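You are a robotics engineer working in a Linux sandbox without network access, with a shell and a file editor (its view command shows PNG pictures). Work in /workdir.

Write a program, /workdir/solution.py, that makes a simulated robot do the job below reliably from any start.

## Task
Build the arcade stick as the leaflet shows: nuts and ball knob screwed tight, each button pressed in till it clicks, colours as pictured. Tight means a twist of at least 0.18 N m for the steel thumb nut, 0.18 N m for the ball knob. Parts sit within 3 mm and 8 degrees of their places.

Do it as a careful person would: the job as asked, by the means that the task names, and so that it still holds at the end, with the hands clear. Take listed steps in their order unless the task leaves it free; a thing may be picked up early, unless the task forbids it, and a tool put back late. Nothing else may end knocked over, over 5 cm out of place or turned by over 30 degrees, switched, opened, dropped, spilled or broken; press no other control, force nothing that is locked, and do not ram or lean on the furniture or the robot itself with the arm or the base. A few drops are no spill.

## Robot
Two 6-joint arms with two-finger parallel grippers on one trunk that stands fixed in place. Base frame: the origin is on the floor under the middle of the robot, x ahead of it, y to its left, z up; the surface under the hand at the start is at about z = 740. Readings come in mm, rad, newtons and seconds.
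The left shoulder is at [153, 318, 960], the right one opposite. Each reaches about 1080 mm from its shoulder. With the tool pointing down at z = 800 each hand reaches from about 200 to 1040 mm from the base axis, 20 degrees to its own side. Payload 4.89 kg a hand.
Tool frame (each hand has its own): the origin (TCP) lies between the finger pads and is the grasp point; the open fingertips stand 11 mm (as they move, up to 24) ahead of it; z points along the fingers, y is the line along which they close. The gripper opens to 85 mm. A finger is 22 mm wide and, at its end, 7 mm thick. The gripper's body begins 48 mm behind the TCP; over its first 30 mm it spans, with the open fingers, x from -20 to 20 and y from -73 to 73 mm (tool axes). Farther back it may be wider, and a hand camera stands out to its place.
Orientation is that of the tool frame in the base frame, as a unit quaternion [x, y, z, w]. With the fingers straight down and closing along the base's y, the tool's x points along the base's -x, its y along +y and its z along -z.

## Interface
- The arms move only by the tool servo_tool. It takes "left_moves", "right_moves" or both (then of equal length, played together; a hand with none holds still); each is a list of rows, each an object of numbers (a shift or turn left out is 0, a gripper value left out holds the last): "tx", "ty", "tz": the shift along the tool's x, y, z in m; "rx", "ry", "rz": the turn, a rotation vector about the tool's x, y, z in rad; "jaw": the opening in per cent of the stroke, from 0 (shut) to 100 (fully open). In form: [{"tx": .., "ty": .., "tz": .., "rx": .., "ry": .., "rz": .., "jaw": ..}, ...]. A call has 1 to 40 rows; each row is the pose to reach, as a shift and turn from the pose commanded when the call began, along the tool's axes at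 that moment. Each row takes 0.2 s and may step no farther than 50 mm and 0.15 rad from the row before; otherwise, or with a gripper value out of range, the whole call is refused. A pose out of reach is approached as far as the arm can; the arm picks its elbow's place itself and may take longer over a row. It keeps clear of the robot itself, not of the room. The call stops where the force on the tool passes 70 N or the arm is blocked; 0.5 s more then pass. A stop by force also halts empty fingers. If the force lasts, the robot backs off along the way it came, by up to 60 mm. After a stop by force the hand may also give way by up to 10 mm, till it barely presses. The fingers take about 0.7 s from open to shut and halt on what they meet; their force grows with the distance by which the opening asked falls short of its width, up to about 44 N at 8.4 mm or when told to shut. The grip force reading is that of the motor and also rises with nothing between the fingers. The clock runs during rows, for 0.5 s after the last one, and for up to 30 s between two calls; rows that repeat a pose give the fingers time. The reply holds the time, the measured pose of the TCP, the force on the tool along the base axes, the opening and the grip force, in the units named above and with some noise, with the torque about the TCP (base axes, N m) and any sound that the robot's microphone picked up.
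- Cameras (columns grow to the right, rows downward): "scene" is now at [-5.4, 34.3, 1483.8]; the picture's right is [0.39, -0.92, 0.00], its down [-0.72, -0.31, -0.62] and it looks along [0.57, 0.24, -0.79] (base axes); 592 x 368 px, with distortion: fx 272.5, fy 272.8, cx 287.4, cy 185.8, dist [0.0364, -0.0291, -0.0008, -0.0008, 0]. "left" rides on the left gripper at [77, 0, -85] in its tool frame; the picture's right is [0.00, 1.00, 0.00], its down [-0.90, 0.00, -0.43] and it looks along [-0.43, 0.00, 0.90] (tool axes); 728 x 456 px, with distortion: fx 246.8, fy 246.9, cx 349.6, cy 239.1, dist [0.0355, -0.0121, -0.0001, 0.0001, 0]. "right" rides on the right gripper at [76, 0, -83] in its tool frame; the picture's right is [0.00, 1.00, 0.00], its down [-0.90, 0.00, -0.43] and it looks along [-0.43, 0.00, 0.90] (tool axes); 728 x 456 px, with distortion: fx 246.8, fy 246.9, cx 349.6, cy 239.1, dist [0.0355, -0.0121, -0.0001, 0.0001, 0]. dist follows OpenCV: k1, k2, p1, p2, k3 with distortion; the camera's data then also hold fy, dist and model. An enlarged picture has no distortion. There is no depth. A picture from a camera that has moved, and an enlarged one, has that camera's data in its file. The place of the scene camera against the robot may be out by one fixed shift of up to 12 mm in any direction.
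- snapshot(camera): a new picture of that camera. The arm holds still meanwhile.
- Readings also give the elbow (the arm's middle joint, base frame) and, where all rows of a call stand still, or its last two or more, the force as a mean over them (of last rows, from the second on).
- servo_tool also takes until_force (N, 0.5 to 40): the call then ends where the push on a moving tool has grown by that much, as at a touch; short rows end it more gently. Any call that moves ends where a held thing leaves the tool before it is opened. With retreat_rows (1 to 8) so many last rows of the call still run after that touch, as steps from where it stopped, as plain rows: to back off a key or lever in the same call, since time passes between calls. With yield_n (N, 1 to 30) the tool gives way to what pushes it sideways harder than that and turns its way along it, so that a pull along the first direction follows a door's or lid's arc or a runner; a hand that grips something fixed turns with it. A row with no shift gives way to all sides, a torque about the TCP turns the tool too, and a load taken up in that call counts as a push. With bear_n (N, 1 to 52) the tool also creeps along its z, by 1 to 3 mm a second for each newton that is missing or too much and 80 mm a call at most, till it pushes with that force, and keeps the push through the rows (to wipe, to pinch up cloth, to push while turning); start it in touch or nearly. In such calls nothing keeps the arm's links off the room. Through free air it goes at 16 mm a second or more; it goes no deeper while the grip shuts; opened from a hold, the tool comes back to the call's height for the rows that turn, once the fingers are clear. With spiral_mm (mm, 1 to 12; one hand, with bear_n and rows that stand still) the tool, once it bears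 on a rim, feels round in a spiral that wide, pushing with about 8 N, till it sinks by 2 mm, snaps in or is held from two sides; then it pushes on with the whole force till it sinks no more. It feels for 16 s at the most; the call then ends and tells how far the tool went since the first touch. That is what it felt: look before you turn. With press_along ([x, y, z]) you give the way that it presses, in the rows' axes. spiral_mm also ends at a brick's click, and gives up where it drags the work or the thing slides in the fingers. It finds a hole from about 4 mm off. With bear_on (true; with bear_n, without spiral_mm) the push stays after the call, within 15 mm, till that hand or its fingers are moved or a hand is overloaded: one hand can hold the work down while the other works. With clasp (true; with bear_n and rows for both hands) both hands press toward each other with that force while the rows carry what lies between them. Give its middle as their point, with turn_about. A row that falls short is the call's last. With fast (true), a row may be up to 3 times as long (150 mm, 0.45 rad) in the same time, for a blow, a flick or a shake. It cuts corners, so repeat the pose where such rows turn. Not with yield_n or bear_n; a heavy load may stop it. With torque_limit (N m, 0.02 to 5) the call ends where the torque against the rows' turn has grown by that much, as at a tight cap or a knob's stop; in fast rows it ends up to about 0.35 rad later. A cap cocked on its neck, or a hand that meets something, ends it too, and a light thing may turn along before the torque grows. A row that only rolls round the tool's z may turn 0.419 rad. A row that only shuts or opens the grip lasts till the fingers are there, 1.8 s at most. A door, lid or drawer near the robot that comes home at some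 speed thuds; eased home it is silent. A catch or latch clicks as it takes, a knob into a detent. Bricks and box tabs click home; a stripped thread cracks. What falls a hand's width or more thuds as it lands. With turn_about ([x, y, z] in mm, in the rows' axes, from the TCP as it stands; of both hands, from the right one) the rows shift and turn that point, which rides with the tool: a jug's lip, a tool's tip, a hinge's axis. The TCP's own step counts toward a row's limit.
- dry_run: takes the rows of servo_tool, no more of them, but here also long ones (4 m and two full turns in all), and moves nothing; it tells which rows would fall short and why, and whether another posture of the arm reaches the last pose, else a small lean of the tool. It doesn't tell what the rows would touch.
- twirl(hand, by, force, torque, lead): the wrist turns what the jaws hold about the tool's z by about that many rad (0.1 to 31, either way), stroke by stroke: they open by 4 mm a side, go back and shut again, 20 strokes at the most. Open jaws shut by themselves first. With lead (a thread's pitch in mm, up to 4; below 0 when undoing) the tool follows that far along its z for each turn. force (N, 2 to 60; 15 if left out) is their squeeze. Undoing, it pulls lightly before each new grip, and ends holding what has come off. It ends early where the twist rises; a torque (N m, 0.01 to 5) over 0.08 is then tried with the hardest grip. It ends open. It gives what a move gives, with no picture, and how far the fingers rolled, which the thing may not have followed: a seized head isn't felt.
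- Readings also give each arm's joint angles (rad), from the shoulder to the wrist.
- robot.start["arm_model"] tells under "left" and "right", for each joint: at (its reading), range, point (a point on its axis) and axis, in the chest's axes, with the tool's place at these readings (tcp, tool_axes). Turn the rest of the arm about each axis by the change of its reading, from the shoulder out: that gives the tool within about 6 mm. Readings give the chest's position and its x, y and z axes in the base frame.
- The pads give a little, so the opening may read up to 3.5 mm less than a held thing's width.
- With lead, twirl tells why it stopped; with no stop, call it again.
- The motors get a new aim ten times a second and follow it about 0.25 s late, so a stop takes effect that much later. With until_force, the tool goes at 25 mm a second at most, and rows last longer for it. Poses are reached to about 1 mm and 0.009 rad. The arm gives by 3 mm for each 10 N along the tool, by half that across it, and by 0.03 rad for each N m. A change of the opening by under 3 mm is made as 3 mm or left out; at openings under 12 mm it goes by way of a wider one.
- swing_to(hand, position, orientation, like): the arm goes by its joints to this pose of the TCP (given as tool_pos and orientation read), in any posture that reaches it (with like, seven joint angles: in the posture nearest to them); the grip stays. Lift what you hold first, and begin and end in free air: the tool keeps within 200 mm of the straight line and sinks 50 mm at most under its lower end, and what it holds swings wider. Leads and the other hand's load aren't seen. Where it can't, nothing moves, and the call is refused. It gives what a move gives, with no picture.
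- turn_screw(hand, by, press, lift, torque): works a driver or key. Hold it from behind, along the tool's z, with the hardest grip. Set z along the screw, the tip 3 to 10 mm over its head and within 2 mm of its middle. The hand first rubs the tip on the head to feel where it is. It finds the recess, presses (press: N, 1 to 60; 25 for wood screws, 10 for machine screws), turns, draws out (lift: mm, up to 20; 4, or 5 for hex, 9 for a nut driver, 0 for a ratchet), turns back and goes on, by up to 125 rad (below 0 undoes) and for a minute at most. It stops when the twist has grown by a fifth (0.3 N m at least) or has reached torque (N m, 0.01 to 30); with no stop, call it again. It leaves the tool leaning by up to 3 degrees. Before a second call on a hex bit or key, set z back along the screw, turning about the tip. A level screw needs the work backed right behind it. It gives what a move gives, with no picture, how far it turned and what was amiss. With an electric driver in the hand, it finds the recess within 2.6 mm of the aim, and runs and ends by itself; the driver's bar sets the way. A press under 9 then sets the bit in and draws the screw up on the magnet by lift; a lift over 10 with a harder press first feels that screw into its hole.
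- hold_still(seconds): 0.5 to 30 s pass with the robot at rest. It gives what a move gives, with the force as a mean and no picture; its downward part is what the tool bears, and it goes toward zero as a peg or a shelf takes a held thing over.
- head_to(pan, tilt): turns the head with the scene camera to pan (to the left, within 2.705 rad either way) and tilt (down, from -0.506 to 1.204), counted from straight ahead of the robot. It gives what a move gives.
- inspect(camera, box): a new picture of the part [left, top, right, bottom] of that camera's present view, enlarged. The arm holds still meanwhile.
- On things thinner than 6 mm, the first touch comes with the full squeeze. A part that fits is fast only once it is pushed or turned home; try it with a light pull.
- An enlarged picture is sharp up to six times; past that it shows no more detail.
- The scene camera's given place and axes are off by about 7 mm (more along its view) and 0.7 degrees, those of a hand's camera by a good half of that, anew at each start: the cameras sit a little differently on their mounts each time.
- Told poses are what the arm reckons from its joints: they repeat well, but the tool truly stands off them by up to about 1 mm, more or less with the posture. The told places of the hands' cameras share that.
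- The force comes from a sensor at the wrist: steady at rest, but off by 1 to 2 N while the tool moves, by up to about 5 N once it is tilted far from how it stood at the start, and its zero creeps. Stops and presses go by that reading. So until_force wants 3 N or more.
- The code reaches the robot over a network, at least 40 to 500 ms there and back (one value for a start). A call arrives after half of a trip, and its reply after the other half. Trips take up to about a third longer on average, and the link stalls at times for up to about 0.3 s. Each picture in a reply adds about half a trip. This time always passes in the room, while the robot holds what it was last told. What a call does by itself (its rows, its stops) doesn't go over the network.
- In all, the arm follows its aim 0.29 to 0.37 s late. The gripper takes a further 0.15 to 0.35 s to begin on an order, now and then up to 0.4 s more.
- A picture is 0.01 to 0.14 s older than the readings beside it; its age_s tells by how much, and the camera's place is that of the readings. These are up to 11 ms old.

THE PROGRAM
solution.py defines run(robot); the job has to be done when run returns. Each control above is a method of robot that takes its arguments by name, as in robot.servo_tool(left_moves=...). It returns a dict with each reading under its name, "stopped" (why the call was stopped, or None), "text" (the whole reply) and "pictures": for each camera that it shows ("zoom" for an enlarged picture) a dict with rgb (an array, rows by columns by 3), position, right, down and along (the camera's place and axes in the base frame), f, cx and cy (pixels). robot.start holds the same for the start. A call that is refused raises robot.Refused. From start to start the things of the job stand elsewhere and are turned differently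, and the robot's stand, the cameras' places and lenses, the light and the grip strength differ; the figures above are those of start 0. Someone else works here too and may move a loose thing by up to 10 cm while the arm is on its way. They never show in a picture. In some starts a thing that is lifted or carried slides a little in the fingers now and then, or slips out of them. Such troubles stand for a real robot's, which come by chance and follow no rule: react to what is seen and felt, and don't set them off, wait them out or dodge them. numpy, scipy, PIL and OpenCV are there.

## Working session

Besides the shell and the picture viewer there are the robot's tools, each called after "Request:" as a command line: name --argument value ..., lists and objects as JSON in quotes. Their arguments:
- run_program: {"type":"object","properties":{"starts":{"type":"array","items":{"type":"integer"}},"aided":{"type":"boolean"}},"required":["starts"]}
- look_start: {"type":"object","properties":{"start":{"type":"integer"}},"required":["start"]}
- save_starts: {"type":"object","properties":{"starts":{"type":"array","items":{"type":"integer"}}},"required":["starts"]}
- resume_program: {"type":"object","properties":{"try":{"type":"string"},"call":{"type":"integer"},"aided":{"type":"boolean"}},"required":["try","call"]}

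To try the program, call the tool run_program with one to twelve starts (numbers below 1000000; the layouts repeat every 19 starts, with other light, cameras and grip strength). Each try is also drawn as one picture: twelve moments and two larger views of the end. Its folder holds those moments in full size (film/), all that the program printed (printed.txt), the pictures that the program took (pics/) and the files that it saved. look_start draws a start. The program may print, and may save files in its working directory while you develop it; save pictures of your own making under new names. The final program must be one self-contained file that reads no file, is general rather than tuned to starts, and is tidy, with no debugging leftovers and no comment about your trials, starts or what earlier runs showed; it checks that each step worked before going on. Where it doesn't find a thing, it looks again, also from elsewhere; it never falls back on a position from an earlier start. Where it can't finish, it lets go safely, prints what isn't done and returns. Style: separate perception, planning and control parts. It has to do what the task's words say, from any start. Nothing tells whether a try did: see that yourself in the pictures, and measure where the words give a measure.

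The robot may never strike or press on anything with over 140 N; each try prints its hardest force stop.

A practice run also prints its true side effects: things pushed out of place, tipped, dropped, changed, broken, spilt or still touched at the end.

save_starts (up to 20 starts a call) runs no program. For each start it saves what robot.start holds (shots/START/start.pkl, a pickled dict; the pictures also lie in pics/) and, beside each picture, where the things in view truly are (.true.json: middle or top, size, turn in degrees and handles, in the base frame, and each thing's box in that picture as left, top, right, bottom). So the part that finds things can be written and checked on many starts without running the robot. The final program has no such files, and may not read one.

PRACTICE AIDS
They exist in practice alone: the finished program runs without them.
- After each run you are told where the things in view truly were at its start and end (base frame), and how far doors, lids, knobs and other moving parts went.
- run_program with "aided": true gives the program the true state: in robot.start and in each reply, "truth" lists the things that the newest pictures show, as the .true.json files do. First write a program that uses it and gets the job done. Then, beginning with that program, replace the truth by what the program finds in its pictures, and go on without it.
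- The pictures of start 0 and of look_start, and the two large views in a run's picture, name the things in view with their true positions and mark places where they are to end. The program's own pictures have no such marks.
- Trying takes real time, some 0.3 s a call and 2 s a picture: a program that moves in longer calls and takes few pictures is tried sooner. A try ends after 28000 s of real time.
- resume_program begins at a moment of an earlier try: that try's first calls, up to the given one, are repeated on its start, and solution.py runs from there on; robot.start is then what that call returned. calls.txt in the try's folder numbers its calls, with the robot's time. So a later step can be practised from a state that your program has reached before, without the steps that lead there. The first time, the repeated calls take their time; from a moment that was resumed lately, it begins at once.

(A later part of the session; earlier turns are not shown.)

Request:
run_program --starts '[38,39,40,41,42,43,45,47,48,49,51,53]' --aided true

```text
start 38: the program ran to its end; ended at 1795 s after 800 calls; force stops 0; side effects: none; picture: runs/015_start38/film.png
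truly, at the start (base frame, mm): arcade stick case middle [464.0, 452.0, 780.0], turned 12.0 degrees; lever unit middle [450.0, 671.0, 776.0], turned 89.0 degrees; shaft sleeve middle [747.0, 717.0, 767.0], turned 20.0 degrees; dust washer middle [607.0, 669.0, 765.0], turned -90.0 degrees; steel thumb nut middle [692.0, 789.0, 759.0], turned -143.0 degrees; steel thumb nut middle [519.0, 619.0, 759.0], turned 94.0 degrees; ball knob middle [730.0, 534.0, 768.0], turned 36.0 degrees; blue arcade button middle [646.0, 35.0, 766.0], turned 79.0 degrees; red arcade button middle [615.0, -30.0, 754.0], turned -8.0 degrees; yellow arcade button middle [633.0, 186.0, 766.0], turned 159.0 degrees; green arcade button middle [568.0, 195.0, 766.0], turned 117.0 degrees; green arcade button middle [519.0, -42.0, 754.0], turned -141.0 degrees; yellow arcade button middle [714.0, 115.0, 766.0], turned -11.0 degrees; red arcade button middle [707.0, 50.0, 766.0], turned 140.0 degrees; blue arcade button middle [458.0, 58.0, 756.0], turned -54.0 degrees; small white button middle [484.0, 196.0, 766.0], turned -96.0 degrees
truly, at the end (base frame, mm): arcade stick case middle [463.0, 453.0, 780.0], turned 12.0 degrees; lever unit middle [372.0, 429.0, 801.0], turned -169.0 degrees; shaft sleeve middle [372.0, 429.0, 811.0], turned 179.0 degrees; dust washer middle [372.0, 429.0, 798.0], turned 164.0 degrees; steel thumb nut middle [363.0, 474.0, 804.0], turned -77.0 degrees; steel thumb nut middle [382.0, 384.0, 805.0], turned 118.0 degrees; ball knob middle [370.0, 429.0, 842.0], turned -73.0 degrees; blue arcade button middle [458.0, 456.0, 792.0], turned 127.0 degrees; red arcade button middle [541.0, 438.0, 796.0], turned -84.0 degrees; yellow arcade button middle [501.0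, 430.0, 794.0], turned -33.0 degrees; green arcade button middle [577.0, 486.0, 798.0], turned 146.0 degrees; green arcade button middle [463.0, 410.0, 792.0], turned 42.0 degrees; yellow arcade button middle [536.0, 484.0, 796.0], turned 3.0 degrees; red arcade button middle [495.0, 476.0, 794.0], turned -178.0 degrees; blue arcade button middle [582.0, 441.0, 798.0], turned -13.0 degrees; small white button middle [485.0, 525.0, 793.0], turned 48.0 degrees
[72 s c38 p16] PRINT CHAOS drop 0 lever unit lift [450.1, 670.7, 865.2] 
[77 s c39 p16] PRINT lever unit: it has left the fingers
[551 s c149 p33] PRINT CHAOS drop 3 shaft sleeve lift [747.0, 716.1, 840.5] 
[556 s c150 p33] PRINT shaft sleeve: it has left the fingers
[606 s c181 p42] PRINT CHAOS drop 4 dust washer lift [607.2, 669.0, 823.4] 
[610 s c182 p42] PRINT dust washer: it has left the fingers
[720 s c245 p61] PRINT ball knob: it is not in its place
[1346 s c526 p112] PRINT CHAOS drop 13 green button hover [456.8, 408.9, 868.9] over panel
[1352 s c527 p112] PRINT green button: it has left the fingers
[1385 s c551 p122] PRINT green button: the fingers did not close on it as they should
[1421 s c569 p126] PRINT green button: it has left the fingers
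[1548 s c646 p144] PRINT CHAOS drop 14 yellow button hover [496.9, 429.7, 870.3] over panel
[1554 s c647 p144] PRINT yellow button: it has left the fingers
[1578 s c666 p153] PRINT yellow button: it is not as it was seen
[1591 s c672 p156] PRINT yellow button: it is not as it was seen
[1717 s c742 p168] PRINT CHAOS drop 16 blue button lift [444.1, 57.9, 833.8] 
[1721 s c743 p168] PRINT blue button: it has left the fingers
[1794 s c788 p177] PRINT The arcade stick is built.
[1794 s c788 p177] PRINT end 17

start 39: the program ran to its end; ended at 1726 s after 761 calls; force stops 1, the hardest at 70 N; side effects: none; picture: runs/015_start39/film.png
truly, at the start (base frame, mm): arcade stick case middle [574.0, 374.0, 782.0], turned 23.0 degrees; lever unit middle [774.0, 690.0, 788.0], turned -60.0 degrees; shaft sleeve middle [544.0, 571.0, 767.0], turned -97.0 degrees; dust washer middle [671.0, 619.0, 765.0], turned -90.0 degrees; steel thumb nut middle [555.0, 664.0, 759.0], turned -51.0 degrees; steel thumb nut middle [510.0, 614.0, 747.0], turned 69.0 degrees; ball knob middle [662.0, 788.0, 756.0], turned -155.0 degrees; blue arcade button middle [614.0, 120.0, 766.0], turned 167.0 degrees; red arcade button middle [834.0, -80.0, 754.0], turned 60.0 degrees; yellow arcade button middle [787.0, 168.0, 766.0], turned -59.0 degrees; green arcade button middle [506.0, -60.0, 754.0], turned -95.0 degrees; green arcade button middle [788.0, 247.0, 766.0], turned 42.0 degrees; yellow arcade button middle [590.0, -87.0, 754.0], turned 86.0 degrees; red arcade button middle [681.0, 157.0, 766.0], turned -47.0 degrees; blue arcade button middle [509.0, 6.0, 756.0], turned -77.0 degrees; small white button middle [834.0, 69.0, 766.0], turned -110.0 degrees
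truly, at the end (base frame, mm): arcade stick case middle [574.0, 374.0, 782.0], turned 23.0 degrees; lever unit middle [490.0, 335.0, 804.0], turned -157.0 degrees; shaft sleeve middle [490.0, 334.0, 815.0], turned 9.0 degrees; dust washer middle [490.0, 334.0, 802.0], turned -105.0 degrees; steel thumb nut middle [472.0, 377.0, 807.0], turned -147.0 degrees; steel thumb nut middle [508.0, 292.0, 808.0], turned -36.0 degrees; ball knob middle [489.0, 335.0, 846.0], turned 156.0 degrees; blue arcade button middle [568.0, 377.0, 794.0], turned -164.0 degrees; red arcade button middle [653.0, 375.0, 797.0], turned -148.0 degrees; yellow arcade button middle [615.0, 359.0, 795.0], turned 48.0 degrees; green arcade button middle [582.0, 333.0, 794.0], turned 140.0 degrees; green arcade button middle [679.0, 429.0, 798.0], turned 40.0 degrees; yellow arcade button middle [639.0, 419.0, 796.0], turned 57.0 degrees; red arcade button middle [601.0, 403.0, 795.0], turned -47.0 degrees; blue arcade button middle [693.0, 386.0, 798.0], turned -40.0 degrees; small white button middle [658.0, 481.0, 797.0], turned -79.0 degrees
[546 s c140 p32] PRINT CHAOS drop 3 shaft sleeve lift [543.7, 571.5, 840.5] 
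[550 s c141 p32] PRINT shaft sleeve: it has left the fingers
[645 s c195 p47] PRINT CHAOS drop 4 dust washer carry [632.7, 598.7, 823.3] 
[649 s c196 p47] PRINT dust washer: it has left the fingers
[684 s c220 p56] PRINT dust washer: the fingers did not close on it as they should
[726 s c244 p63] PRINT dust washer: it is not in its place
[765 s c268 p73] PRINT dust washer: the fingers did not close on it as they should
[783 s c277 p75] PRINT dust washer: the fingers did not close on it as they should
[802 s c286 p77] PRINT dust washer: the fingers did not close on it as they should
[871 s c321 p87] PRINT CHAOS drop 5 ball knob carry [598.1, 626.0, 857.2] 
[877 s c322 p87] PRINT ball knob: it has left the fingers
[1127 s c380 p98] PRINT CHAOS drop 6 white button carry [797.1, 293.0, 841.4] 
[1134 s c381 p98] PRINT white button: it has left the fingers
[1349 s c519 p123] PRINT CHAOS drop 11 yellow button hover [634.5, 418.7, 871.4] over panel
[1355 s c520 p123] PRINT yellow button: it has left the fingers
[1480 s c601 p141] PRINT CHAOS drop 13 green button carry [619.2, 240.4, 840.9] 
[1485 s c602 p141] PRINT green button: it has left the fingers
[1726 s c749 p167] PRINT The arcade stick is built.
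[1726 s c749 p167] PRINT end 17

start 40: the program ran to its end; ended at 2672 s after 1280 calls; force stops 0; side effects: arcade nut0 on the floor; picture: runs/015_start40/film.png
truly, at the start (base frame, mm): arcade stick case middle [611.0, 394.0, 785.0], turned -90.0 degrees; lever unit middle [753.0, 716.0, 788.0], turned 4.0 degrees; shaft sleeve middle [633.0, 804.0, 755.0], turned 82.0 degrees; dust washer middle [621.0, 669.0, 765.0], turned -90.0 degrees; steel thumb nut middle [480.0, 533.0, 752.0], turned -57.0 degrees; steel thumb nut middle [583.0, 773.0, 759.0], turned -99.0 degrees; ball knob middle [498.0, 729.0, 768.0], turned 37.0 degrees; blue arcade button middle [594.0, 69.0, 766.0], turned 165.0 degrees; red arcade button middle [451.0, 319.0, 754.0], turned -10.0 degrees; yellow arcade button middle [740.0, -40.0, 754.0], turned 6.0 degrees; green arcade button middle [519.0, 104.0, 766.0], turned -119.0 degrees; green arcade button middle [731.0, 516.0, 766.0], turned -159.0 degrees; yellow arcade button middle [468.0, 121.0, 754.0], turned -17.0 degrees; red arcade button middle [528.0, 213.0, 766.0], turned -88.0 degrees; blue arcade button middle [474.0, -17.0, 754.0], turned 129.0 degrees; small white button middle [586.0, 180.0, 766.0], turned -95.0 degrees
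truly, at the end (base frame, mm): arcade stick case middle [612.0, 394.0, 785.0], turned -90.0 degrees; lever unit middle [606.0, 486.0, 810.0], turned 90.0 degrees; shaft sleeve middle [606.0, 486.0, 821.0], turned 165.0 degrees; dust washer middle [606.0, 486.0, 807.0], turned -19.0 degrees; steel thumb nut middle [237.0, 977.0, 13.0], turned 35.0 degrees; steel thumb nut middle [561.0, 486.0, 813.0], turned -128.0 degrees; ball knob middle [606.0, 486.0, 852.0], turned -31.0 degrees; blue arcade button middle [616.0, 398.0, 797.0], turned -174.0 degrees; red arcade button middle [628.0, 357.0, 797.0], turned -54.0 degrees; yellow arcade button middle [965.0, -92.0, 756.0], turned -41.0 degrees; green arcade button middle [622.0, 275.0, 797.0], turned -99.0 degrees; green arcade button middle [570.0, 402.0, 797.0], turned -9.0 degrees; yellow arcade button middle [628.0, 316.0, 797.0], turned -91.0 degrees; red arcade button middle [582.0, 320.0, 797.0], turned -44.0 degrees; blue arcade button middle [576.0, 279.0, 797.0], turned -82.0 degrees; small white button middle [678.0, 357.0, 797.0], turned -51.0 degrees
[340 s c97 p26] PRINT CHAOS drop 2 thumb nut lift [470.1, 528.7, 836.2] 
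[345 s c98 p26] PRINT thumb nut: it has left the fingers
[918 s c413 p180] PRINT LOST 2 thumb nut no thumb nut was found
[938 s c421 p182] PRINT CHAOS drop 3 shaft sleeve carry [630.4, 778.3, 845.6] 
[943 s c422 p182] PRINT shaft sleeve: it has left the fingers
[996 s c452 p191] PRINT CHAOS drop 4 dust washer lift [620.8, 669.1, 822.8] 
[1001 s c453 p191] PRINT dust washer: it has left the fingers
[1083 s c486 p199] PRINT dust washer: the fingers did not close on it as they should
[1438 s c588 p218] PRINT CHAOS drop 7 white button lift [664.0, -1.3, 840.6] 
[1443 s c589 p218] PRINT white button: it has left the fingers
[1633 s c690 p237] PRINT CHAOS drop 10 red button lift [528.6, 213.2, 841.0] 
[1638 s c691 p237] PRINT red button: it has left the fingers
[1712 s c734 p248] PRINT CHAOS drop 11 yellow button lift [740.2, -39.8, 840.3] 
[1717 s c735 p248] PRINT yellow button: it has left the fingers
[1879 s c818 p263] PRINT yellow button: the yellow button lies where the fingers cannot take it
[1893 s c822 p264] PRINT yellow button: the yellow button lies where the fingers cannot take it
[1895 s c824 p265] PRINT yellow button: the yellow button lies where the fingers cannot take it
[1898 s c826 p266] PRINT yellow button: the yellow button lies where the fingers cannot take it
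[1917 s c838 p272] PRINT yellow button: the yellow button lies where the fingers cannot take it
[1919 s c840 p273] PRINT yellow button: the yellow button lies where the fingers cannot take it
[2481 s c1182 p441] PRINT yellow button: the yellow button lies where the fingers cannot take it
[2502 s c1192 p446] PRINT yellow button: the yellow button lies where the fingers cannot take it
[2534 s c1205 p452] PRINT yellow button: the yellow button lies where the fingers cannot take it
[2556 s c1215 p457] PRINT yellow button: the yellow button lies where the fingers cannot take it
[2556 s c1215 p457] PRINT LOST 14 yellow button the yellow button could not be fitted
[2671 s c1268 p465] PRINT The arcade stick is built.
[2671 s c1268 p465] PRINT end 15

start 41: the program ran to its end; ended at 1405 s after 601 calls; force stops 0; side effects: none; picture: runs/015_start41/film.png
truly, at the start (base frame, mm): arcade stick case middle [571.0, 387.0, 782.0], turned 9.0 degrees; lever unit middle [745.0, 657.0, 788.0], turned -156.0 degrees; shaft sleeve middle [527.0, 603.0, 755.0], turned -116.0 degrees; dust washer middle [671.0, 669.0, 765.0], turned -90.0 degrees; steel thumb nut middle [745.0, 822.0, 747.0], turned 113.0 degrees; steel thumb nut middle [525.0, 702.0, 747.0], turned -145.0 degrees; ball knob middle [618.0, 543.0, 768.0], turned -99.0 degrees; blue arcade button middle [711.0, 97.0, 766.0], turned -104.0 degrees; red arcade button middle [593.0, 65.0, 766.0], turned 173.0 degrees; yellow arcade button middle [869.0, 108.0, 754.0], turned 55.0 degrees; green arcade button middle [660.0, -37.0, 754.0], turned 155.0 degrees; green arcade button middle [776.0, 161.0, 766.0], turned 106.0 degrees; yellow arcade button middle [526.0, 219.0, 754.0], turned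 -108.0 degrees; red arcade button middle [816.0, -56.0, 754.0], turned -19.0 degrees; blue arcade button middle [776.0, 57.0, 766.0], turned 24.0 degrees; small white button middle [794.0, 489.0, 766.0], turned 84.0 degrees
truly, at the end (base frame, mm): arcade stick case middle [570.0, 387.0, 782.0], turned 8.0 degrees; lever unit middle [479.0, 369.0, 804.0], turned 8.0 degrees; shaft sleeve middle [479.0, 369.0, 815.0], turned 145.0 degrees; dust washer middle [479.0, 369.0, 802.0], turned 148.0 degrees; steel thumb nut middle [472.0, 415.0, 807.0], turned 179.0 degrees; steel thumb nut middle [485.0, 324.0, 808.0], turned 166.0 degrees; ball knob middle [478.0, 369.0, 846.0], turned -59.0 degrees; blue arcade button middle [689.0, 368.0, 797.0], turned -131.0 degrees; red arcade button middle [604.0, 408.0, 794.0], turned -160.0 degrees; yellow arcade button middle [607.0, 362.0, 795.0], turned 86.0 degrees; green arcade button middle [568.0, 344.0, 793.0], turned 95.0 degrees; green arcade button middle [686.0, 414.0, 797.0], turned 120.0 degrees; yellow arcade button middle [645.0, 414.0, 796.0], turned -123.0 degrees; red arcade button middle [647.0, 368.0, 796.0], turned 1.0 degrees; blue arcade button middle [565.0, 390.0, 793.0], turned 53.0 degrees; small white button middle [678.0, 469.0, 797.0], turned 79.0 degrees
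[316 s c100 p26] PRINT CHAOS drop 2 thumb nut lift [744.1, 821.8, 831.7] 
[320 s c101 p26] PRINT thumb nut: it has left the fingers
[542 s c152 p34] PRINT CHAOS drop 3 shaft sleeve hover [477.1, 368.1, 916.6] over panel
[552 s c153 p34] PRINT shaft sleeve: it has left the fingers
[572 s c166 p38] PRINT CHAOS drop 4 dust washer carry [452.9, 517.0, 894.9] 
[578 s c167 p38] PRINT dust washer: it has left the fingers
[910 s c280 p62] PRINT CHAOS drop 7 white button hover [634.3, 465.4, 872.9] over panel
[916 s c281 p62] PRINT white button: it has left the fingers
[1286 s c515 p103] PRINT CHAOS drop 15 red button lift [815.6, -55.1, 840.5] 
[1290 s c516 p103] PRINT red button: it has left the fingers
[1350 s c557 p113] PRINT CHAOS drop 16 blue button lift [711.2, 97.8, 841.0] 
[1354 s c558 p113] PRINT blue button: it has left the fingers
[1404 s c589 p119] PRINT The arcade stick is built.
[1404 s c589 p119] PRINT end 17

start 42: the program ran to its end; ended at 2126 s after 940 calls; force stops 0; side effects: none; picture: runs/015_start42/film.png
truly, at the start (base frame, mm): arcade stick case middle [561.0, 494.0, 785.0], turned -90.0 degrees; lever unit middle [631.0, 699.0, 788.0], turned -90.0 degrees; shaft sleeve middle [397.0, 737.0, 755.0], turned -7.0 degrees; dust washer middle [571.0, 769.0, 765.0], turned -90.0 degrees; steel thumb nut middle [493.0, 787.0, 759.0], turned 103.0 degrees; steel thumb nut middle [411.0, 516.0, 747.0], turned -128.0 degrees; ball knob middle [688.0, 568.0, 768.0], turned 66.0 degrees; blue arcade button middle [714.0, 142.0, 766.0], turned 5.0 degrees; red arcade button middle [418.0, 453.0, 754.0], turned -87.0 degrees; yellow arcade button middle [444.0, 325.0, 766.0], turned -169.0 degrees; green arcade button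 middle [733.0, 210.0, 766.0], turned 140.0 degrees; green arcade button middle [425.0, 251.0, 754.0], turned -62.0 degrees; yellow arcade button middle [602.0, 270.0, 766.0], turned -45.0 degrees; red arcade button middle [492.0, 243.0, 766.0], turned -168.0 degrees; blue arcade button middle [421.0, 86.0, 754.0], turned 84.0 degrees; small white button middle [472.0, 153.0, 766.0], turned 116.0 degrees
truly, at the end (base frame, mm): arcade stick case middle [562.0, 494.0, 785.0], turned -90.0 degrees; lever unit middle [557.0, 586.0, 810.0], turned -90.0 degrees; shaft sleeve middle [557.0, 586.0, 821.0], turned 136.0 degrees; dust washer middle [557.0, 586.0, 807.0], turned -72.0 degrees; steel thumb nut middle [511.0, 586.0, 813.0], turned -143.0 degrees; steel thumb nut middle [603.0, 586.0, 813.0], turned -63.0 degrees; ball knob middle [557.0, 586.0, 852.0], turned -39.0 degrees; blue arcade button middle [566.0, 498.0, 797.0], turned 52.0 degrees; red arcade button middle [532.0, 420.0, 797.0], turned -112.0 degrees; yellow arcade button middle [532.0, 461.0, 797.0], turned -85.0 degrees; green arcade button middle [520.0, 502.0, 797.0], turned 108.0 degrees; green arcade button middle [572.0, 375.0, 797.0], turned -137.0 degrees; yellow arcade button middle [578.0, 416.0, 797.0], turned -120.0 degrees; red arcade button middle [578.0, 457.0, 797.0], turned 145.0 degrees; blue arcade button middle [526.0, 379.0, 797.0], turned 113.0 degrees; small white button middle [628.0, 416.0, 797.0], turned 129.0 degrees
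[79 s c39 p18] PRINT lever unit: it is not as it was seen
[348 s c109 p30] PRINT CHAOS drop 2 thumb nut hover [601.3, 586.5, 880.8] over panel
[356 s c110 p30] PRINT thumb nut: it has left the fingers
[566 s c143 p33] PRINT CHAOS drop 3 shaft sleeve lift [395.7, 736.5, 841.0] 
[570 s c144 p33] PRINT shaft sleeve: it has left the fingers
[670 s c201 p49] PRINT CHAOS drop 4 dust washer carry [554.8, 586.2, 899.9] over panel
[676 s c202 p49] PRINT dust washer: it has left the fingers
[1228 s c511 p200] PRINT LOST 4 dust washer no dust washer was found
[1696 s c678 p227] PRINT CHAOS drop 10 red button lift [416.4, 453.4, 840.9] 
[1701 s c679 p227] PRINT red button: it has left the fingers
[1762 s c718 p237] PRINT CHAOS drop 11 yellow button lift [444.1, 326.1, 840.2] 
[1766 s c719 p237] PRINT yellow button: it has left the fingers
[1968 s c840 p261] PRINT CHAOS drop 15 red button lift [384.3, 358.0, 838.8] 
[1973 s c841 p261] PRINT red button: it has left the fingers
[2125 s c928 p278] PRINT The arcade stick is built.
[2125 s c928 p278] PRINT end 16

start 43: the program ran to its end; ended at 1678 s after 656 calls; force stops 0; side effects: none; picture: runs/015_start43/film.png
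truly, at the start (base frame, mm): arcade stick case middle [459.0, 297.0, 782.0], turned -97.0 degrees; lever unit middle [631.0, 499.0, 788.0], turned -90.0 degrees; shaft sleeve middle [656.0, 725.0, 755.0], turned -55.0 degrees; dust washer middle [571.0, 569.0, 765.0], turned -90.0 degrees; steel thumb nut middle [541.0, 708.0, 747.0], turned 112.0 degrees; steel thumb nut middle [670.0, 576.0, 759.0], turned 59.0 degrees; ball knob middle [715.0, 714.0, 756.0], turned -129.0 degrees; blue arcade button middle [396.0, -87.0, 754.0], turned 94.0 degrees; red arcade button middle [474.0, 22.0, 766.0], turned 147.0 degrees; yellow arcade button middle [648.0, 37.0, 766.0], turned -153.0 degrees; green arcade button middle [457.0, 99.0, 766.0], turned -111.0 degrees; green arcade button middle [717.0, 47.0, 766.0], turned 121.0 degrees; yellow arcade button middle [643.0, -22.0, 766.0], turned -87.0 degrees; red arcade button middle [634.0, 102.0, 766.0], turned -23.0 degrees; blue arcade button middle [589.0, -142.0, 754.0], turned -14.0 degrees; small white button middle [558.0, 24.0, 766.0], turned -93.0 degrees
truly, at the end (base frame, mm): arcade stick case middle [458.0, 297.0, 782.0], turned -97.0 degrees; lever unit middle [462.0, 389.0, 807.0], turned -97.0 degrees; shaft sleeve middle [462.0, 389.0, 818.0], turned 47.0 degrees; dust washer middle [463.0, 389.0, 805.0], turned -31.0 degrees; steel thumb nut middle [508.0, 383.0, 814.0], turned -123.0 degrees; steel thumb nut middle [417.0, 395.0, 808.0], turned 151.0 degrees; ball knob middle [460.0, 389.0, 849.0], turned 15.0 degrees; blue arcade button middle [461.0, 300.0, 794.0], turned 141.0 degrees; red arcade button middle [418.0, 227.0, 791.0], turned -177.0 degrees; yellow arcade button middle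 [463.0, 218.0, 794.0], turned -154.0 degrees; green arcade button middle [452.0, 178.0, 793.0], turned -95.0 degrees; green arcade button middle [416.0, 310.0, 791.0], turned 75.0 degrees; yellow arcade button middle [423.0, 268.0, 792.0], turned -89.0 degrees; red arcade button middle [468.0, 258.0, 794.0], turned -86.0 degrees; blue arcade button middle [407.0, 187.0, 791.0], turned -125.0 degrees; small white button middle [513.0, 211.0, 797.0], turned -79.0 degrees
[400 s c131 p40] PRINT CHAOS drop 2 thumb nut hover [524.6, 527.6, 831.0] 
[411 s c133 p40] PRINT thumb nut: it has left the fingers
[674 s c197 p53] PRINT CHAOS drop 3 shaft sleeve hover [457.7, 387.7, 915.9] over panel
[684 s c198 p53] PRINT shaft sleeve: it has left the fingers
[705 s c210 p57] PRINT CHAOS drop 4 dust washer lift [570.7, 569.2, 823.2] 
[710 s c211 p57] PRINT dust washer: it has left the fingers
[1202 s c398 p92] PRINT CHAOS drop 10 red button carry [542.1, 64.9, 840.4] 
[1207 s c399 p92] PRINT red button: it has left the fingers
[1430 s c515 p114] PRINT CHAOS drop 14 yellow button hover [311.3, 110.5, 839.7] 
[1441 s c517 p114] PRINT yellow button: it has left the fingers
[1613 s c610 p134] PRINT CHAOS drop 16 blue button carry [451.7, 36.1, 841.2] 
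[1619 s c611 p134] PRINT blue button: it has left the fingers
[1677 s c644 p142] PRINT The arcade stick is built.
[1677 s c644 p142] PRINT end 17

start 45: the program ran to its end; ended at 1740 s after 680 calls; force stops 0; side effects: none; picture: runs/015_start45/film.png
truly, at the start (base frame, mm): arcade stick case middle [611.0, 394.0, 785.0], turned -90.0 degrees; lever unit middle [765.0, 684.0, 788.0], turned 167.0 degrees; shaft sleeve middle [638.0, 727.0, 767.0], turned 96.0 degrees; dust washer middle [621.0, 669.0, 765.0], turned -90.0 degrees; steel thumb nut middle [738.0, 476.0, 759.0], turned -65.0 degrees; steel thumb nut middle [470.0, 539.0, 747.0], turned -51.0 degrees; ball knob middle [469.0, 722.0, 756.0], turned -157.0 degrees; blue arcade button middle [789.0, 101.0, 766.0], turned -111.0 degrees; red arcade button middle [431.0, 69.0, 754.0], turned 4.0 degrees; yellow arcade button middle [700.0, 30.0, 766.0], turned -70.0 degrees; green arcade button middle [674.0, 191.0, 766.0], turned -33.0 degrees; green arcade button middle [595.0, 57.0, 766.0], turned -116.0 degrees; yellow arcade button middle [515.0, 205.0, 766.0], turned 142.0 degrees; red arcade button middle [456.0, 132.0, 754.0], turned -24.0 degrees; blue arcade button middle [496.0, -40.0, 756.0], turned 0.0 degrees; small white button middle [769.0, 3.0, 766.0], turned -21.0 degrees
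truly, at the end (base frame, mm): arcade stick case middle [611.0, 394.0, 785.0], turned -90.0 degrees; lever unit middle [606.0, 486.0, 810.0], turned -90.0 degrees; shaft sleeve middle [606.0, 487.0, 821.0], turned 17.0 degrees; dust washer middle [606.0, 487.0, 807.0], turned -59.0 degrees; steel thumb nut middle [652.0, 486.0, 813.0], turned -25.0 degrees; steel thumb nut middle [560.0, 486.0, 813.0], turned -127.0 degrees; ball knob middle [606.0, 486.0, 852.0], turned -93.0 degrees; blue arcade button middle [615.0, 398.0, 797.0], turned -81.0 degrees; red arcade button middle [582.0, 320.0, 797.0], turned 9.0 degrees; yellow arcade button middle [582.0, 361.0, 797.0], turned -54.0 degrees; green arcade button middle [622.0, 275.0, 797.0], turned -18.0 degrees; green arcade button middle [569.0, 402.0, 797.0], turned -128.0 degrees; yellow arcade button middle [628.0, 316.0, 797.0], turned 144.0 degrees; red arcade button middle [628.0, 357.0, 797.0], turned -37.0 degrees; blue arcade button middle [576.0, 279.0, 797.0], turned -94.0 degrees; small white button middle [678.0, 275.0, 797.0], turned -9.0 degrees
[345 s c101 p27] PRINT CHAOS drop 2 thumb nut hover [651.1, 486.1, 880.8] over panel
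[353 s c102 p27] PRINT thumb nut: it has left the fingers
[561 s c138 p30] PRINT CHAOS drop 3 shaft sleeve carry [628.0, 688.0, 841.0] 
[566 s c139 p30] PRINT shaft sleeve: it has left the fingers
[653 s c182 p41] PRINT CHAOS drop 4 dust washer lift [620.6, 669.1, 823.4] 
[657 s c183 p41] PRINT dust washer: it has left the fingers
[1068 s c314 p65] PRINT CHAOS drop 8 white button carry [694.6, 161.6, 840.8] 
[1074 s c315 p65] PRINT white button: it has left the fingers
[1362 s c481 p95] PRINT CHAOS drop 14 yellow button lift [700.6, 30.6, 841.5] 
[1368 s c482 p95] PRINT yellow button: it has left the fingers
[1631 s c613 p117] PRINT CHAOS drop 16 blue button hover [573.3, 279.5, 874.4] over panel
[1638 s c614 p117] PRINT blue button: it has left the fingers
[1739 s c668 p130] PRINT The arcade stick is built.
[1739 s c668 p130] PRINT end 17

start 47: the program ran to its end; ended at 1766 s after 659 calls; force stops 0; side effects: none; picture: runs/015_start47/film.png
truly, at the start (base frame, mm): arcade stick case middle [711.0, 394.0, 785.0], turned -90.0 degrees; lever unit middle [564.0, 371.0, 776.0], turned 8.0 degrees; shaft sleeve middle [634.0, 630.0, 767.0], turned -119.0 degrees; dust washer middle [721.0, 669.0, 765.0], turned -90.0 degrees; steel thumb nut middle [876.0, 736.0, 759.0], turned -95.0 degrees; steel thumb nut middle [554.0, 712.0, 747.0], turned 92.0 degrees; ball knob middle [826.0, 700.0, 768.0], turned -2.0 degrees; blue arcade button middle [568.0, 185.0, 754.0], turned -29.0 degrees; red arcade button middle [569.0, -3.0, 756.0], turned 57.0 degrees; yellow arcade button middle [554.0, 52.0, 754.0], turned -19.0 degrees; green arcade button middle [757.0, -27.0, 754.0], turned -3.0 degrees; green arcade button middle [841.0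, 310.0, 766.0], turned -15.0 degrees; yellow arcade button middle [618.0, 115.0, 766.0], turned 2.0 degrees; red arcade button middle [817.0, 33.0, 766.0], turned 60.0 degrees; blue arcade button middle [907.0, 39.0, 754.0], turned -24.0 degrees; small white button middle [727.0, 122.0, 766.0], turned 120.0 degrees
truly, at the end (base frame, mm): arcade stick case middle [712.0, 394.0, 785.0], turned -90.0 degrees; lever unit middle [707.0, 486.0, 810.0], turned 90.0 degrees; shaft sleeve middle [707.0, 486.0, 821.0], turned 74.0 degrees; dust washer middle [706.0, 486.0, 807.0], turned -118.0 degrees; steel thumb nut middle [753.0, 486.0, 813.0], turned -4.0 degrees; steel thumb nut middle [661.0, 486.0, 813.0], turned 57.0 degrees; ball knob middle [707.0, 486.0, 852.0], turned 176.0 degrees; blue arcade button middle [676.0, 279.0, 797.0], turned -55.0 degrees; red arcade button middle [728.0, 357.0, 797.0], turned -39.0 degrees; yellow arcade button middle [728.0, 316.0, 797.0], turned -18.0 degrees; green arcade button middle [670.0, 402.0, 797.0], turned -63.0 degrees; green arcade button middle [722.0, 275.0, 797.0], turned -110.0 degrees; yellow arcade button middle [682.0, 361.0, 797.0], turned 125.0 degrees; red arcade button middle [682.0, 320.0, 797.0], turned 120.0 degrees; blue arcade button middle [716.0, 398.0, 797.0], turned 9.0 degrees; small white button middle [778.0, 357.0, 797.0], turned 163.0 degrees
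[89 s c38 p16] PRINT CHAOS drop 0 lever unit lift [564.6, 371.7, 865.5] 
[95 s c39 p16] PRINT lever unit: it has left the fingers
[615 s c154 p36] PRINT CHAOS drop 3 shaft sleeve carry [673.1, 603.3, 841.3] 
[623 s c155 p36] PRINT shaft sleeve: it has left the fingers
[701 s c195 p49] PRINT CHAOS drop 4 dust washer carry [715.5, 644.5, 823.1] 
[706 s c196 p49] PRINT dust washer: it has left the fingers
[1186 s c356 p81] PRINT blue button: the fingers did not close on it as they should
[1243 s c381 p85] PRINT CHAOS drop 9 blue button hover [713.7, 399.0, 872.7] over panel
[1250 s c382 p85] PRINT blue button: it has left the fingers
[1336 s c428 p97] PRINT CHAOS drop 10 red button lift [817.2, 34.4, 840.1] 
[1341 s c429 p97] PRINT red button: it has left the fingers
[1502 s c510 p114] PRINT CHAOS drop 12 green button carry [797.1, 198.6, 841.4] 
[1508 s c511 p114] PRINT green button: it has left the fingers
[1766 s c647 p139] PRINT The arcade stick is built.
[1766 s c647 p139] PRINT end 17

start 48: the program ran to its end; ended at 2281 s after 1088 calls; force stops 0; side effects: none; picture: runs/015_start48/film.png
truly, at the start (base frame, mm): arcade stick case middle [625.0, 457.0, 782.0], turned -48.0 degrees; lever unit middle [807.0, 895.0, 776.0], turned -105.0 degrees; shaft sleeve middle [918.0, 746.0, 767.0], turned 38.0 degrees; dust washer middle [771.0, 719.0, 765.0], turned -90.0 degrees; steel thumb nut middle [894.0, 601.0, 759.0], turned 175.0 degrees; steel thumb nut middle [926.0, 837.0, 759.0], turned 169.0 degrees; ball knob middle [594.0, 667.0, 756.0], turned 98.0 degrees; blue arcade button middle [616.0, 139.0, 759.0], turned -148.0 degrees; red arcade button middle [942.0, 27.0, 754.0], turned -78.0 degrees; yellow arcade button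 middle [626.0, 65.0, 754.0], turned -59.0 degrees; green arcade button middle [887.0, 329.0, 766.0], turned 60.0 degrees; green arcade button middle [678.0, 241.0, 766.0], turned 61.0 degrees; yellow arcade button middle [749.0, 206.0, 766.0], turned 21.0 degrees; red arcade button middle [613.0, 240.0, 754.0], turned 44.0 degrees; blue arcade button middle [893.0, 389.0, 766.0], turned -57.0 degrees; small white button middle [933.0, 194.0, 766.0], turned 44.0 degrees
truly, at the end (base frame, mm): arcade stick case middle [624.0, 458.0, 782.0], turned -48.0 degrees; lever unit middle [557.0, 523.0, 802.0], turned 132.0 degrees; shaft sleeve middle [557.0, 524.0, 813.0], turned 48.0 degrees; dust washer middle [558.0, 524.0, 800.0], turned 116.0 degrees; steel thumb nut middle [591.0, 554.0, 807.0], turned -111.0 degrees; steel thumb nut middle [523.0, 492.0, 804.0], turned 152.0 degrees; ball knob middle [555.0, 524.0, 844.0], turned 128.0 degrees; blue arcade button middle [674.0, 349.0, 798.0], turned -81.0 degrees; red arcade button middle [660.0, 441.0, 796.0], turned 162.0 degrees; yellow arcade button middle [623.0, 413.0, 794.0], turned 118.0 degrees; green arcade button middle [587.0, 436.0, 792.0], turned -31.0 degrees; green arcade button middle [711.0, 377.0, 799.0], turned 73.0 degrees; yellow arcade button middle [688.0, 411.0, 798.0], turned 21.0 degrees; red arcade button middle [651.0, 383.0, 796.0], turned -158.0 degrees; blue arcade button middle [624.0, 464.0, 793.0], turned -42.0 degrees; small white button middle [725.0, 445.0, 799.0], turned 131.0 degrees
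[115 s c59 p23] PRINT thumb nut: it is not as it was seen
[375 s c125 p32] PRINT CHAOS drop 2 thumb nut carry [832.9, 666.9, 831.9] 
[380 s c126 p32] PRINT thumb nut: it has left the fingers
[617 s c183 p41] PRINT CHAOS drop 3 shaft sleeve lift [916.7, 744.2, 840.7] 
[621 s c184 p41] PRINT shaft sleeve: it has left the fingers
[732 s c246 p55] PRINT CHAOS drop 4 dust washer hover [553.5, 524.1, 892.8] over panel
[739 s c247 p55] PRINT dust washer: it has left the fingers
[1303 s c596 p223] PRINT LOST 4 dust washer no dust washer was found
[1557 s c652 p232] PRINT CHAOS drop 6 white button carry [884.8, 334.2, 842.0] 
[1565 s c653 p232] PRINT white button: it has left the fingers
[1630 s c692 p241] PRINT CHAOS drop 7 white button carry [804.9, 465.1, 842.0] 
[1637 s c693 p241] PRINT white button: it has left the fingers
[1891 s c839 p268] PRINT CHAOS drop 10 red button lift [612.8, 240.0, 840.0] 
[1896 s c840 p268] PRINT red button: it has left the fingers
[2280 s c1076 p309] PRINT The arcade stick is built.
[2280 s c1076 p309] PRINT end 16

start 49: the program ran to its end; ended at 1743 s after 659 calls; force stops 0; side effects: none; picture: runs/015_start49/film.png
truly, at the start (base frame, mm): arcade stick case middle [661.0, 444.0, 785.0], turned -90.0 degrees; lever unit middle [555.0, 713.0, 788.0], turned 101.0 degrees; shaft sleeve middle [732.0, 810.0, 767.0], turned -19.0 degrees; dust washer middle [671.0, 719.0, 765.0], turned -90.0 degrees; steel thumb nut middle [515.0, 640.0, 747.0], turned -43.0 degrees; steel thumb nut middle [566.0, 804.0, 759.0], turned -61.0 degrees; ball knob middle [590.0, 898.0, 756.0], turned -48.0 degrees; blue arcade button middle [858.0, 95.0, 754.0], turned -51.0 degrees; red arcade button middle [746.0, 177.0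, 766.0], turned 101.0 degrees; yellow arcade button middle [745.0, 5.0, 754.0], turned -173.0 degrees; green arcade button middle [524.0, 278.0, 754.0], turned 98.0 degrees; green arcade button middle [522.0, 389.0, 759.0], turned 127.0 degrees; yellow arcade button middle [509.0, 132.0, 756.0], turned 80.0 degrees; red arcade button middle [675.0, 98.0, 766.0], turned -90.0 degrees; blue arcade button middle [621.0, 240.0, 766.0], turned 49.0 degrees; small white button middle [685.0, 204.0, 766.0], turned 165.0 degrees
truly, at the end (base frame, mm): arcade stick case middle [662.0, 444.0, 785.0], turned -90.0 degrees; lever unit middle [656.0, 536.0, 810.0], turned 90.0 degrees; shaft sleeve middle [656.0, 536.0, 821.0], turned 79.0 degrees; dust washer middle [657.0, 537.0, 807.0], turned -74.0 degrees; steel thumb nut middle [703.0, 537.0, 813.0], turned 16.0 degrees; steel thumb nut middle [611.0, 536.0, 813.0], turned 25.0 degrees; ball knob middle [656.0, 536.0, 852.0], turned -161.0 degrees; blue arcade button middle [626.0, 329.0, 797.0], turned -39.0 degrees; red arcade button middle [632.0, 370.0, 797.0], turned -97.0 degrees; yellow arcade button middle [632.0, 411.0, 797.0], turned -153.0 degrees; green arcade button middle [672.0, 326.0, 797.0], turned 24.0 degrees; green arcade button middle [620.0, 452.0, 797.0], turned -75.0 degrees; yellow arcade button middle [678.0, 367.0, 797.0], turned -14.0 degrees; red arcade button middle [678.0, 408.0, 797.0], turned -60.0 degrees; blue arcade button middle [666.0, 448.0, 797.0], turned 63.0 degrees; small white button middle [728.0, 408.0, 797.0], turned -147.0 degrees
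[347 s c99 p27] PRINT CHAOS drop 2 thumb nut hover [701.4, 534.9, 881.9] over panel
[355 s c100 p27] PRINT thumb nut: it has left the fingers
[571 s c134 p30] PRINT CHAOS drop 3 shaft sleeve hover [655.1, 536.4, 919.5] over panel
[578 s c135 p30] PRINT shaft sleeve: it has left the fingers
[599 s c148 p34] PRINT CHAOS drop 4 dust washer lift [671.0, 718.4, 823.5] 
[604 s c149 p34] PRINT dust washer: it has left the fingers
[1050 s c290 p60] PRINT CHAOS drop 7 white button hover [727.2, 365.8, 872.7] over panel
[1057 s c291 p60] PRINT white button: it has left the fingers
[1328 s c434 p87] PRINT CHAOS drop 11 yellow button lift [743.9, 5.4, 840.5] 
[1333 s c435 p87] PRINT yellow button: it has left the fingers
[1614 s c583 p113] PRINT CHAOS drop 16 blue button lift [857.9, 94.5, 843.9] 
[1619 s c584 p113] PRINT blue button: it has left the fingers
[1743 s c647 p125] PRINT The arcade stick is built.
[1743 s c647 p125] PRINT end 17

start 51: the program ran to its end; ended at 1756 s after 704 calls; force stops 0; side effects: none; picture: runs/015_start51/film.png
truly, at the start (base frame, mm): arcade stick case middle [711.0, 344.0, 785.0], turned -90.0 degrees; lever unit middle [617.0, 646.0, 788.0], turned 179.0 degrees; shaft sleeve middle [815.0, 683.0, 767.0], turned -71.0 degrees; dust washer middle [721.0, 619.0, 765.0], turned -90.0 degrees; steel thumb nut middle [813.0, 640.0, 759.0], turned 114.0 degrees; steel thumb nut middle [752.0, 754.0, 752.0], turned 34.0 degrees; ball knob middle [864.0, 585.0, 768.0], turned -92.0 degrees; blue arcade button middle [815.0, -2.0, 766.0], turned -174.0 degrees; red arcade button middle [568.0, 304.0, 754.0], turned -103.0 degrees; yellow arcade button middle [836.0, 285.0, 766.0], turned 83.0 degrees; green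 arcade button middle [597.0, -97.0, 754.0], turned -170.0 degrees; green arcade button middle [600.0, 27.0, 766.0], turned -180.0 degrees; yellow arcade button middle [843.0, 403.0, 766.0], turned -147.0 degrees; red arcade button middle [876.0, 33.0, 766.0], turned 92.0 degrees; blue arcade button middle [687.0, -88.0, 754.0], turned -47.0 degrees; small white button middle [847.0, 95.0, 766.0], turned 154.0 degrees
truly, at the end (base frame, mm): arcade stick case middle [711.0, 345.0, 785.0], turned -90.0 degrees; lever unit middle [707.0, 437.0, 810.0], turned -90.0 degrees; dust washer middle [707.0, 436.0, 807.0], turned -60.0 degrees; steel thumb nut middle [660.0, 436.0, 813.0], turned 85.0 degrees; steel thumb nut middle [752.0, 437.0, 813.0], turned -32.0 degrees; ball knob middle [707.0, 437.0, 852.0], turned -98.0 degrees; blue arcade button middle [676.0, 229.0, 797.0], turned 117.0 degrees; red arcade button middle [682.0, 270.0, 797.0], turned 168.0 degrees; yellow arcade button middle [682.0, 311.0, 797.0], turned 26.0 degrees; green arcade button middle [722.0, 226.0, 797.0], turned -138.0 degrees; green arcade button middle [669.0, 352.0, 797.0], turned 135.0 degrees; yellow arcade button middle [728.0, 267.0, 797.0], turned -174.0 degrees; red arcade button middle [728.0, 308.0, 797.0], turned 153.0 degrees; blue arcade button middle [715.0, 349.0, 797.0], turned -19.0 degrees; small white button middle [778.0, 226.0, 797.0], turned -18.0 degrees; small white button middle [778.0, 308.0, 797.0], turned -32.0 degrees
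[597 s c157 p34] PRINT CHAOS drop 3 shaft sleeve carry [796.3, 658.0, 842.2] 
[602 s c158 p34] PRINT shaft sleeve: it has left the fingers
[661 s c190 p44] PRINT CHAOS drop 4 dust washer lift [720.3, 617.9, 822.9] 
[666 s c191 p44] PRINT dust washer: it has left the fingers
[744 s c233 p56] PRINT CHAOS drop 5 ball knob lift [862.8, 583.7, 833.2] 
[748 s c234 p56] PRINT ball knob: it has left the fingers
[810 s c266 p67] PRINT ball knob: it is not as it was seen
[1183 s c382 p86] PRINT CHAOS drop 8 white button carry [776.6, 187.8, 874.4] 
[1189 s c383 p86] PRINT white button: it has left the fingers
[1300 s c442 p100] PRINT CHAOS drop 9 blue button carry [749.2, 347.8, 874.3] over panel
[1307 s c443 p100] PRINT blue button: it has left the fingers
[1584 s c601 p130] PRINT CHAOS drop 14 yellow button lift [835.3, 284.1, 841.1] 
[1589 s c602 p130] PRINT yellow button: it has left the fingers
[1756 s c692 p148] PRINT The arcade stick is built.
[1756 s c692 p148] PRINT end 17

start 53: the program ran to its end; ended at 1826 s after 714 calls; force stops 0; side effects: none; picture: runs/015_start53/film.png
truly, at the start (base frame, mm): arcade stick case middle [542.0, 405.0, 779.0], turned 176.0 degrees; lever unit middle [563.0, 590.0, 782.0], turned -126.0 degrees; shaft sleeve middle [843.0, 689.0, 767.0], turned 93.0 degrees; dust washer middle [721.0, 569.0, 765.0], turned -90.0 degrees; steel thumb nut middle [842.0, 350.0, 759.0], turned -97.0 degrees; steel thumb nut middle [719.0, 394.0, 759.0], turned -63.0 degrees; ball knob middle [721.0, 711.0, 756.0], turned 169.0 degrees; blue arcade button middle [687.0, 186.0, 766.0], turned 20.0 degrees; red arcade button middle [692.0, 80.0, 766.0], turned -88.0 degrees; yellow arcade button middle [874.0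, -136.0, 754.0], turned -86.0 degrees; green arcade button middle [649.0, -155.0, 754.0], turned -35.0 degrees; green arcade button middle [827.0, 120.0, 766.0], turned -35.0 degrees; yellow arcade button middle [576.0, -45.0, 754.0], turned -14.0 degrees; red arcade button middle [555.0, 64.0, 754.0], turned 164.0 degrees; blue arcade button middle [566.0, 128.0, 759.0], turned -141.0 degrees; small white button middle [541.0, 220.0, 754.0], turned -151.0 degrees
truly, at the end (base frame, mm): arcade stick case middle [541.0, 405.0, 779.0], turned 176.0 degrees; lever unit middle [632.0, 404.0, 809.0], turned 176.0 degrees; shaft sleeve middle [632.0, 404.0, 819.0], turned 76.0 degrees; dust washer middle [632.0, 404.0, 806.0], turned -45.0 degrees; steel thumb nut middle [629.0, 358.0, 812.0], turned -149.0 degrees; steel thumb nut middle [635.0, 450.0, 812.0], turned -48.0 degrees; ball knob middle [630.0, 404.0, 850.0], turned 56.0 degrees; blue arcade button middle [544.0, 401.0, 791.0], turned 51.0 degrees; red arcade button middle [469.0, 441.0, 787.0], turned 120.0 degrees; yellow arcade button middle [462.0, 395.0, 787.0], turned 138.0 degrees; green arcade button middle [552.0, 447.0, 791.0], turned -64.0 degrees; green arcade button middle [421.0, 404.0, 785.0], turned 8.0 degrees; yellow arcade button middle [510.0, 438.0, 789.0], turned 127.0 degrees; red arcade button middle [503.0, 392.0, 789.0], turned 57.0 degrees; blue arcade button middle [429.0, 450.0, 785.0], turned 13.0 degrees; small white button middle [499.0, 342.0, 789.0], turned 57.0 degrees
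[581 s c145 p31] PRINT CHAOS drop 3 shaft sleeve hover [625.4, 405.6, 916.5] over panel
[587 s c146 p31] PRINT shaft sleeve: it has left the fingers
[606 s c158 p35] PRINT CHAOS drop 4 dust washer lift [720.4, 568.9, 823.1] 
[611 s c159 p35] PRINT dust washer: it has left the fingers
[697 s c206 p52] PRINT CHAOS drop 5 ball knob lift [720.0, 711.7, 833.1] 
[702 s c207 p52] PRINT ball knob: it has left the fingers
[1095 s c331 p73] PRINT CHAOS drop 8 white button carry [429.9, 182.9, 841.6] 
[1102 s c332 p73] PRINT white button: it has left the fingers
[1240 s c407 p87] PRINT CHAOS drop 10 red button carry [521.6, 239.2, 839.8] 
[1246 s c408 p87] PRINT red button: it has left the fingers
[1330 s c455 p98] PRINT CHAOS drop 11 yellow button hover [537.6, 58.2, 840.7] 
[1349 s c459 p98] PRINT yellow button: it has left the fingers
[1825 s c702 p141] PRINT The arcade stick is built.
[1825 s c702 p141] PRINT end 17
```

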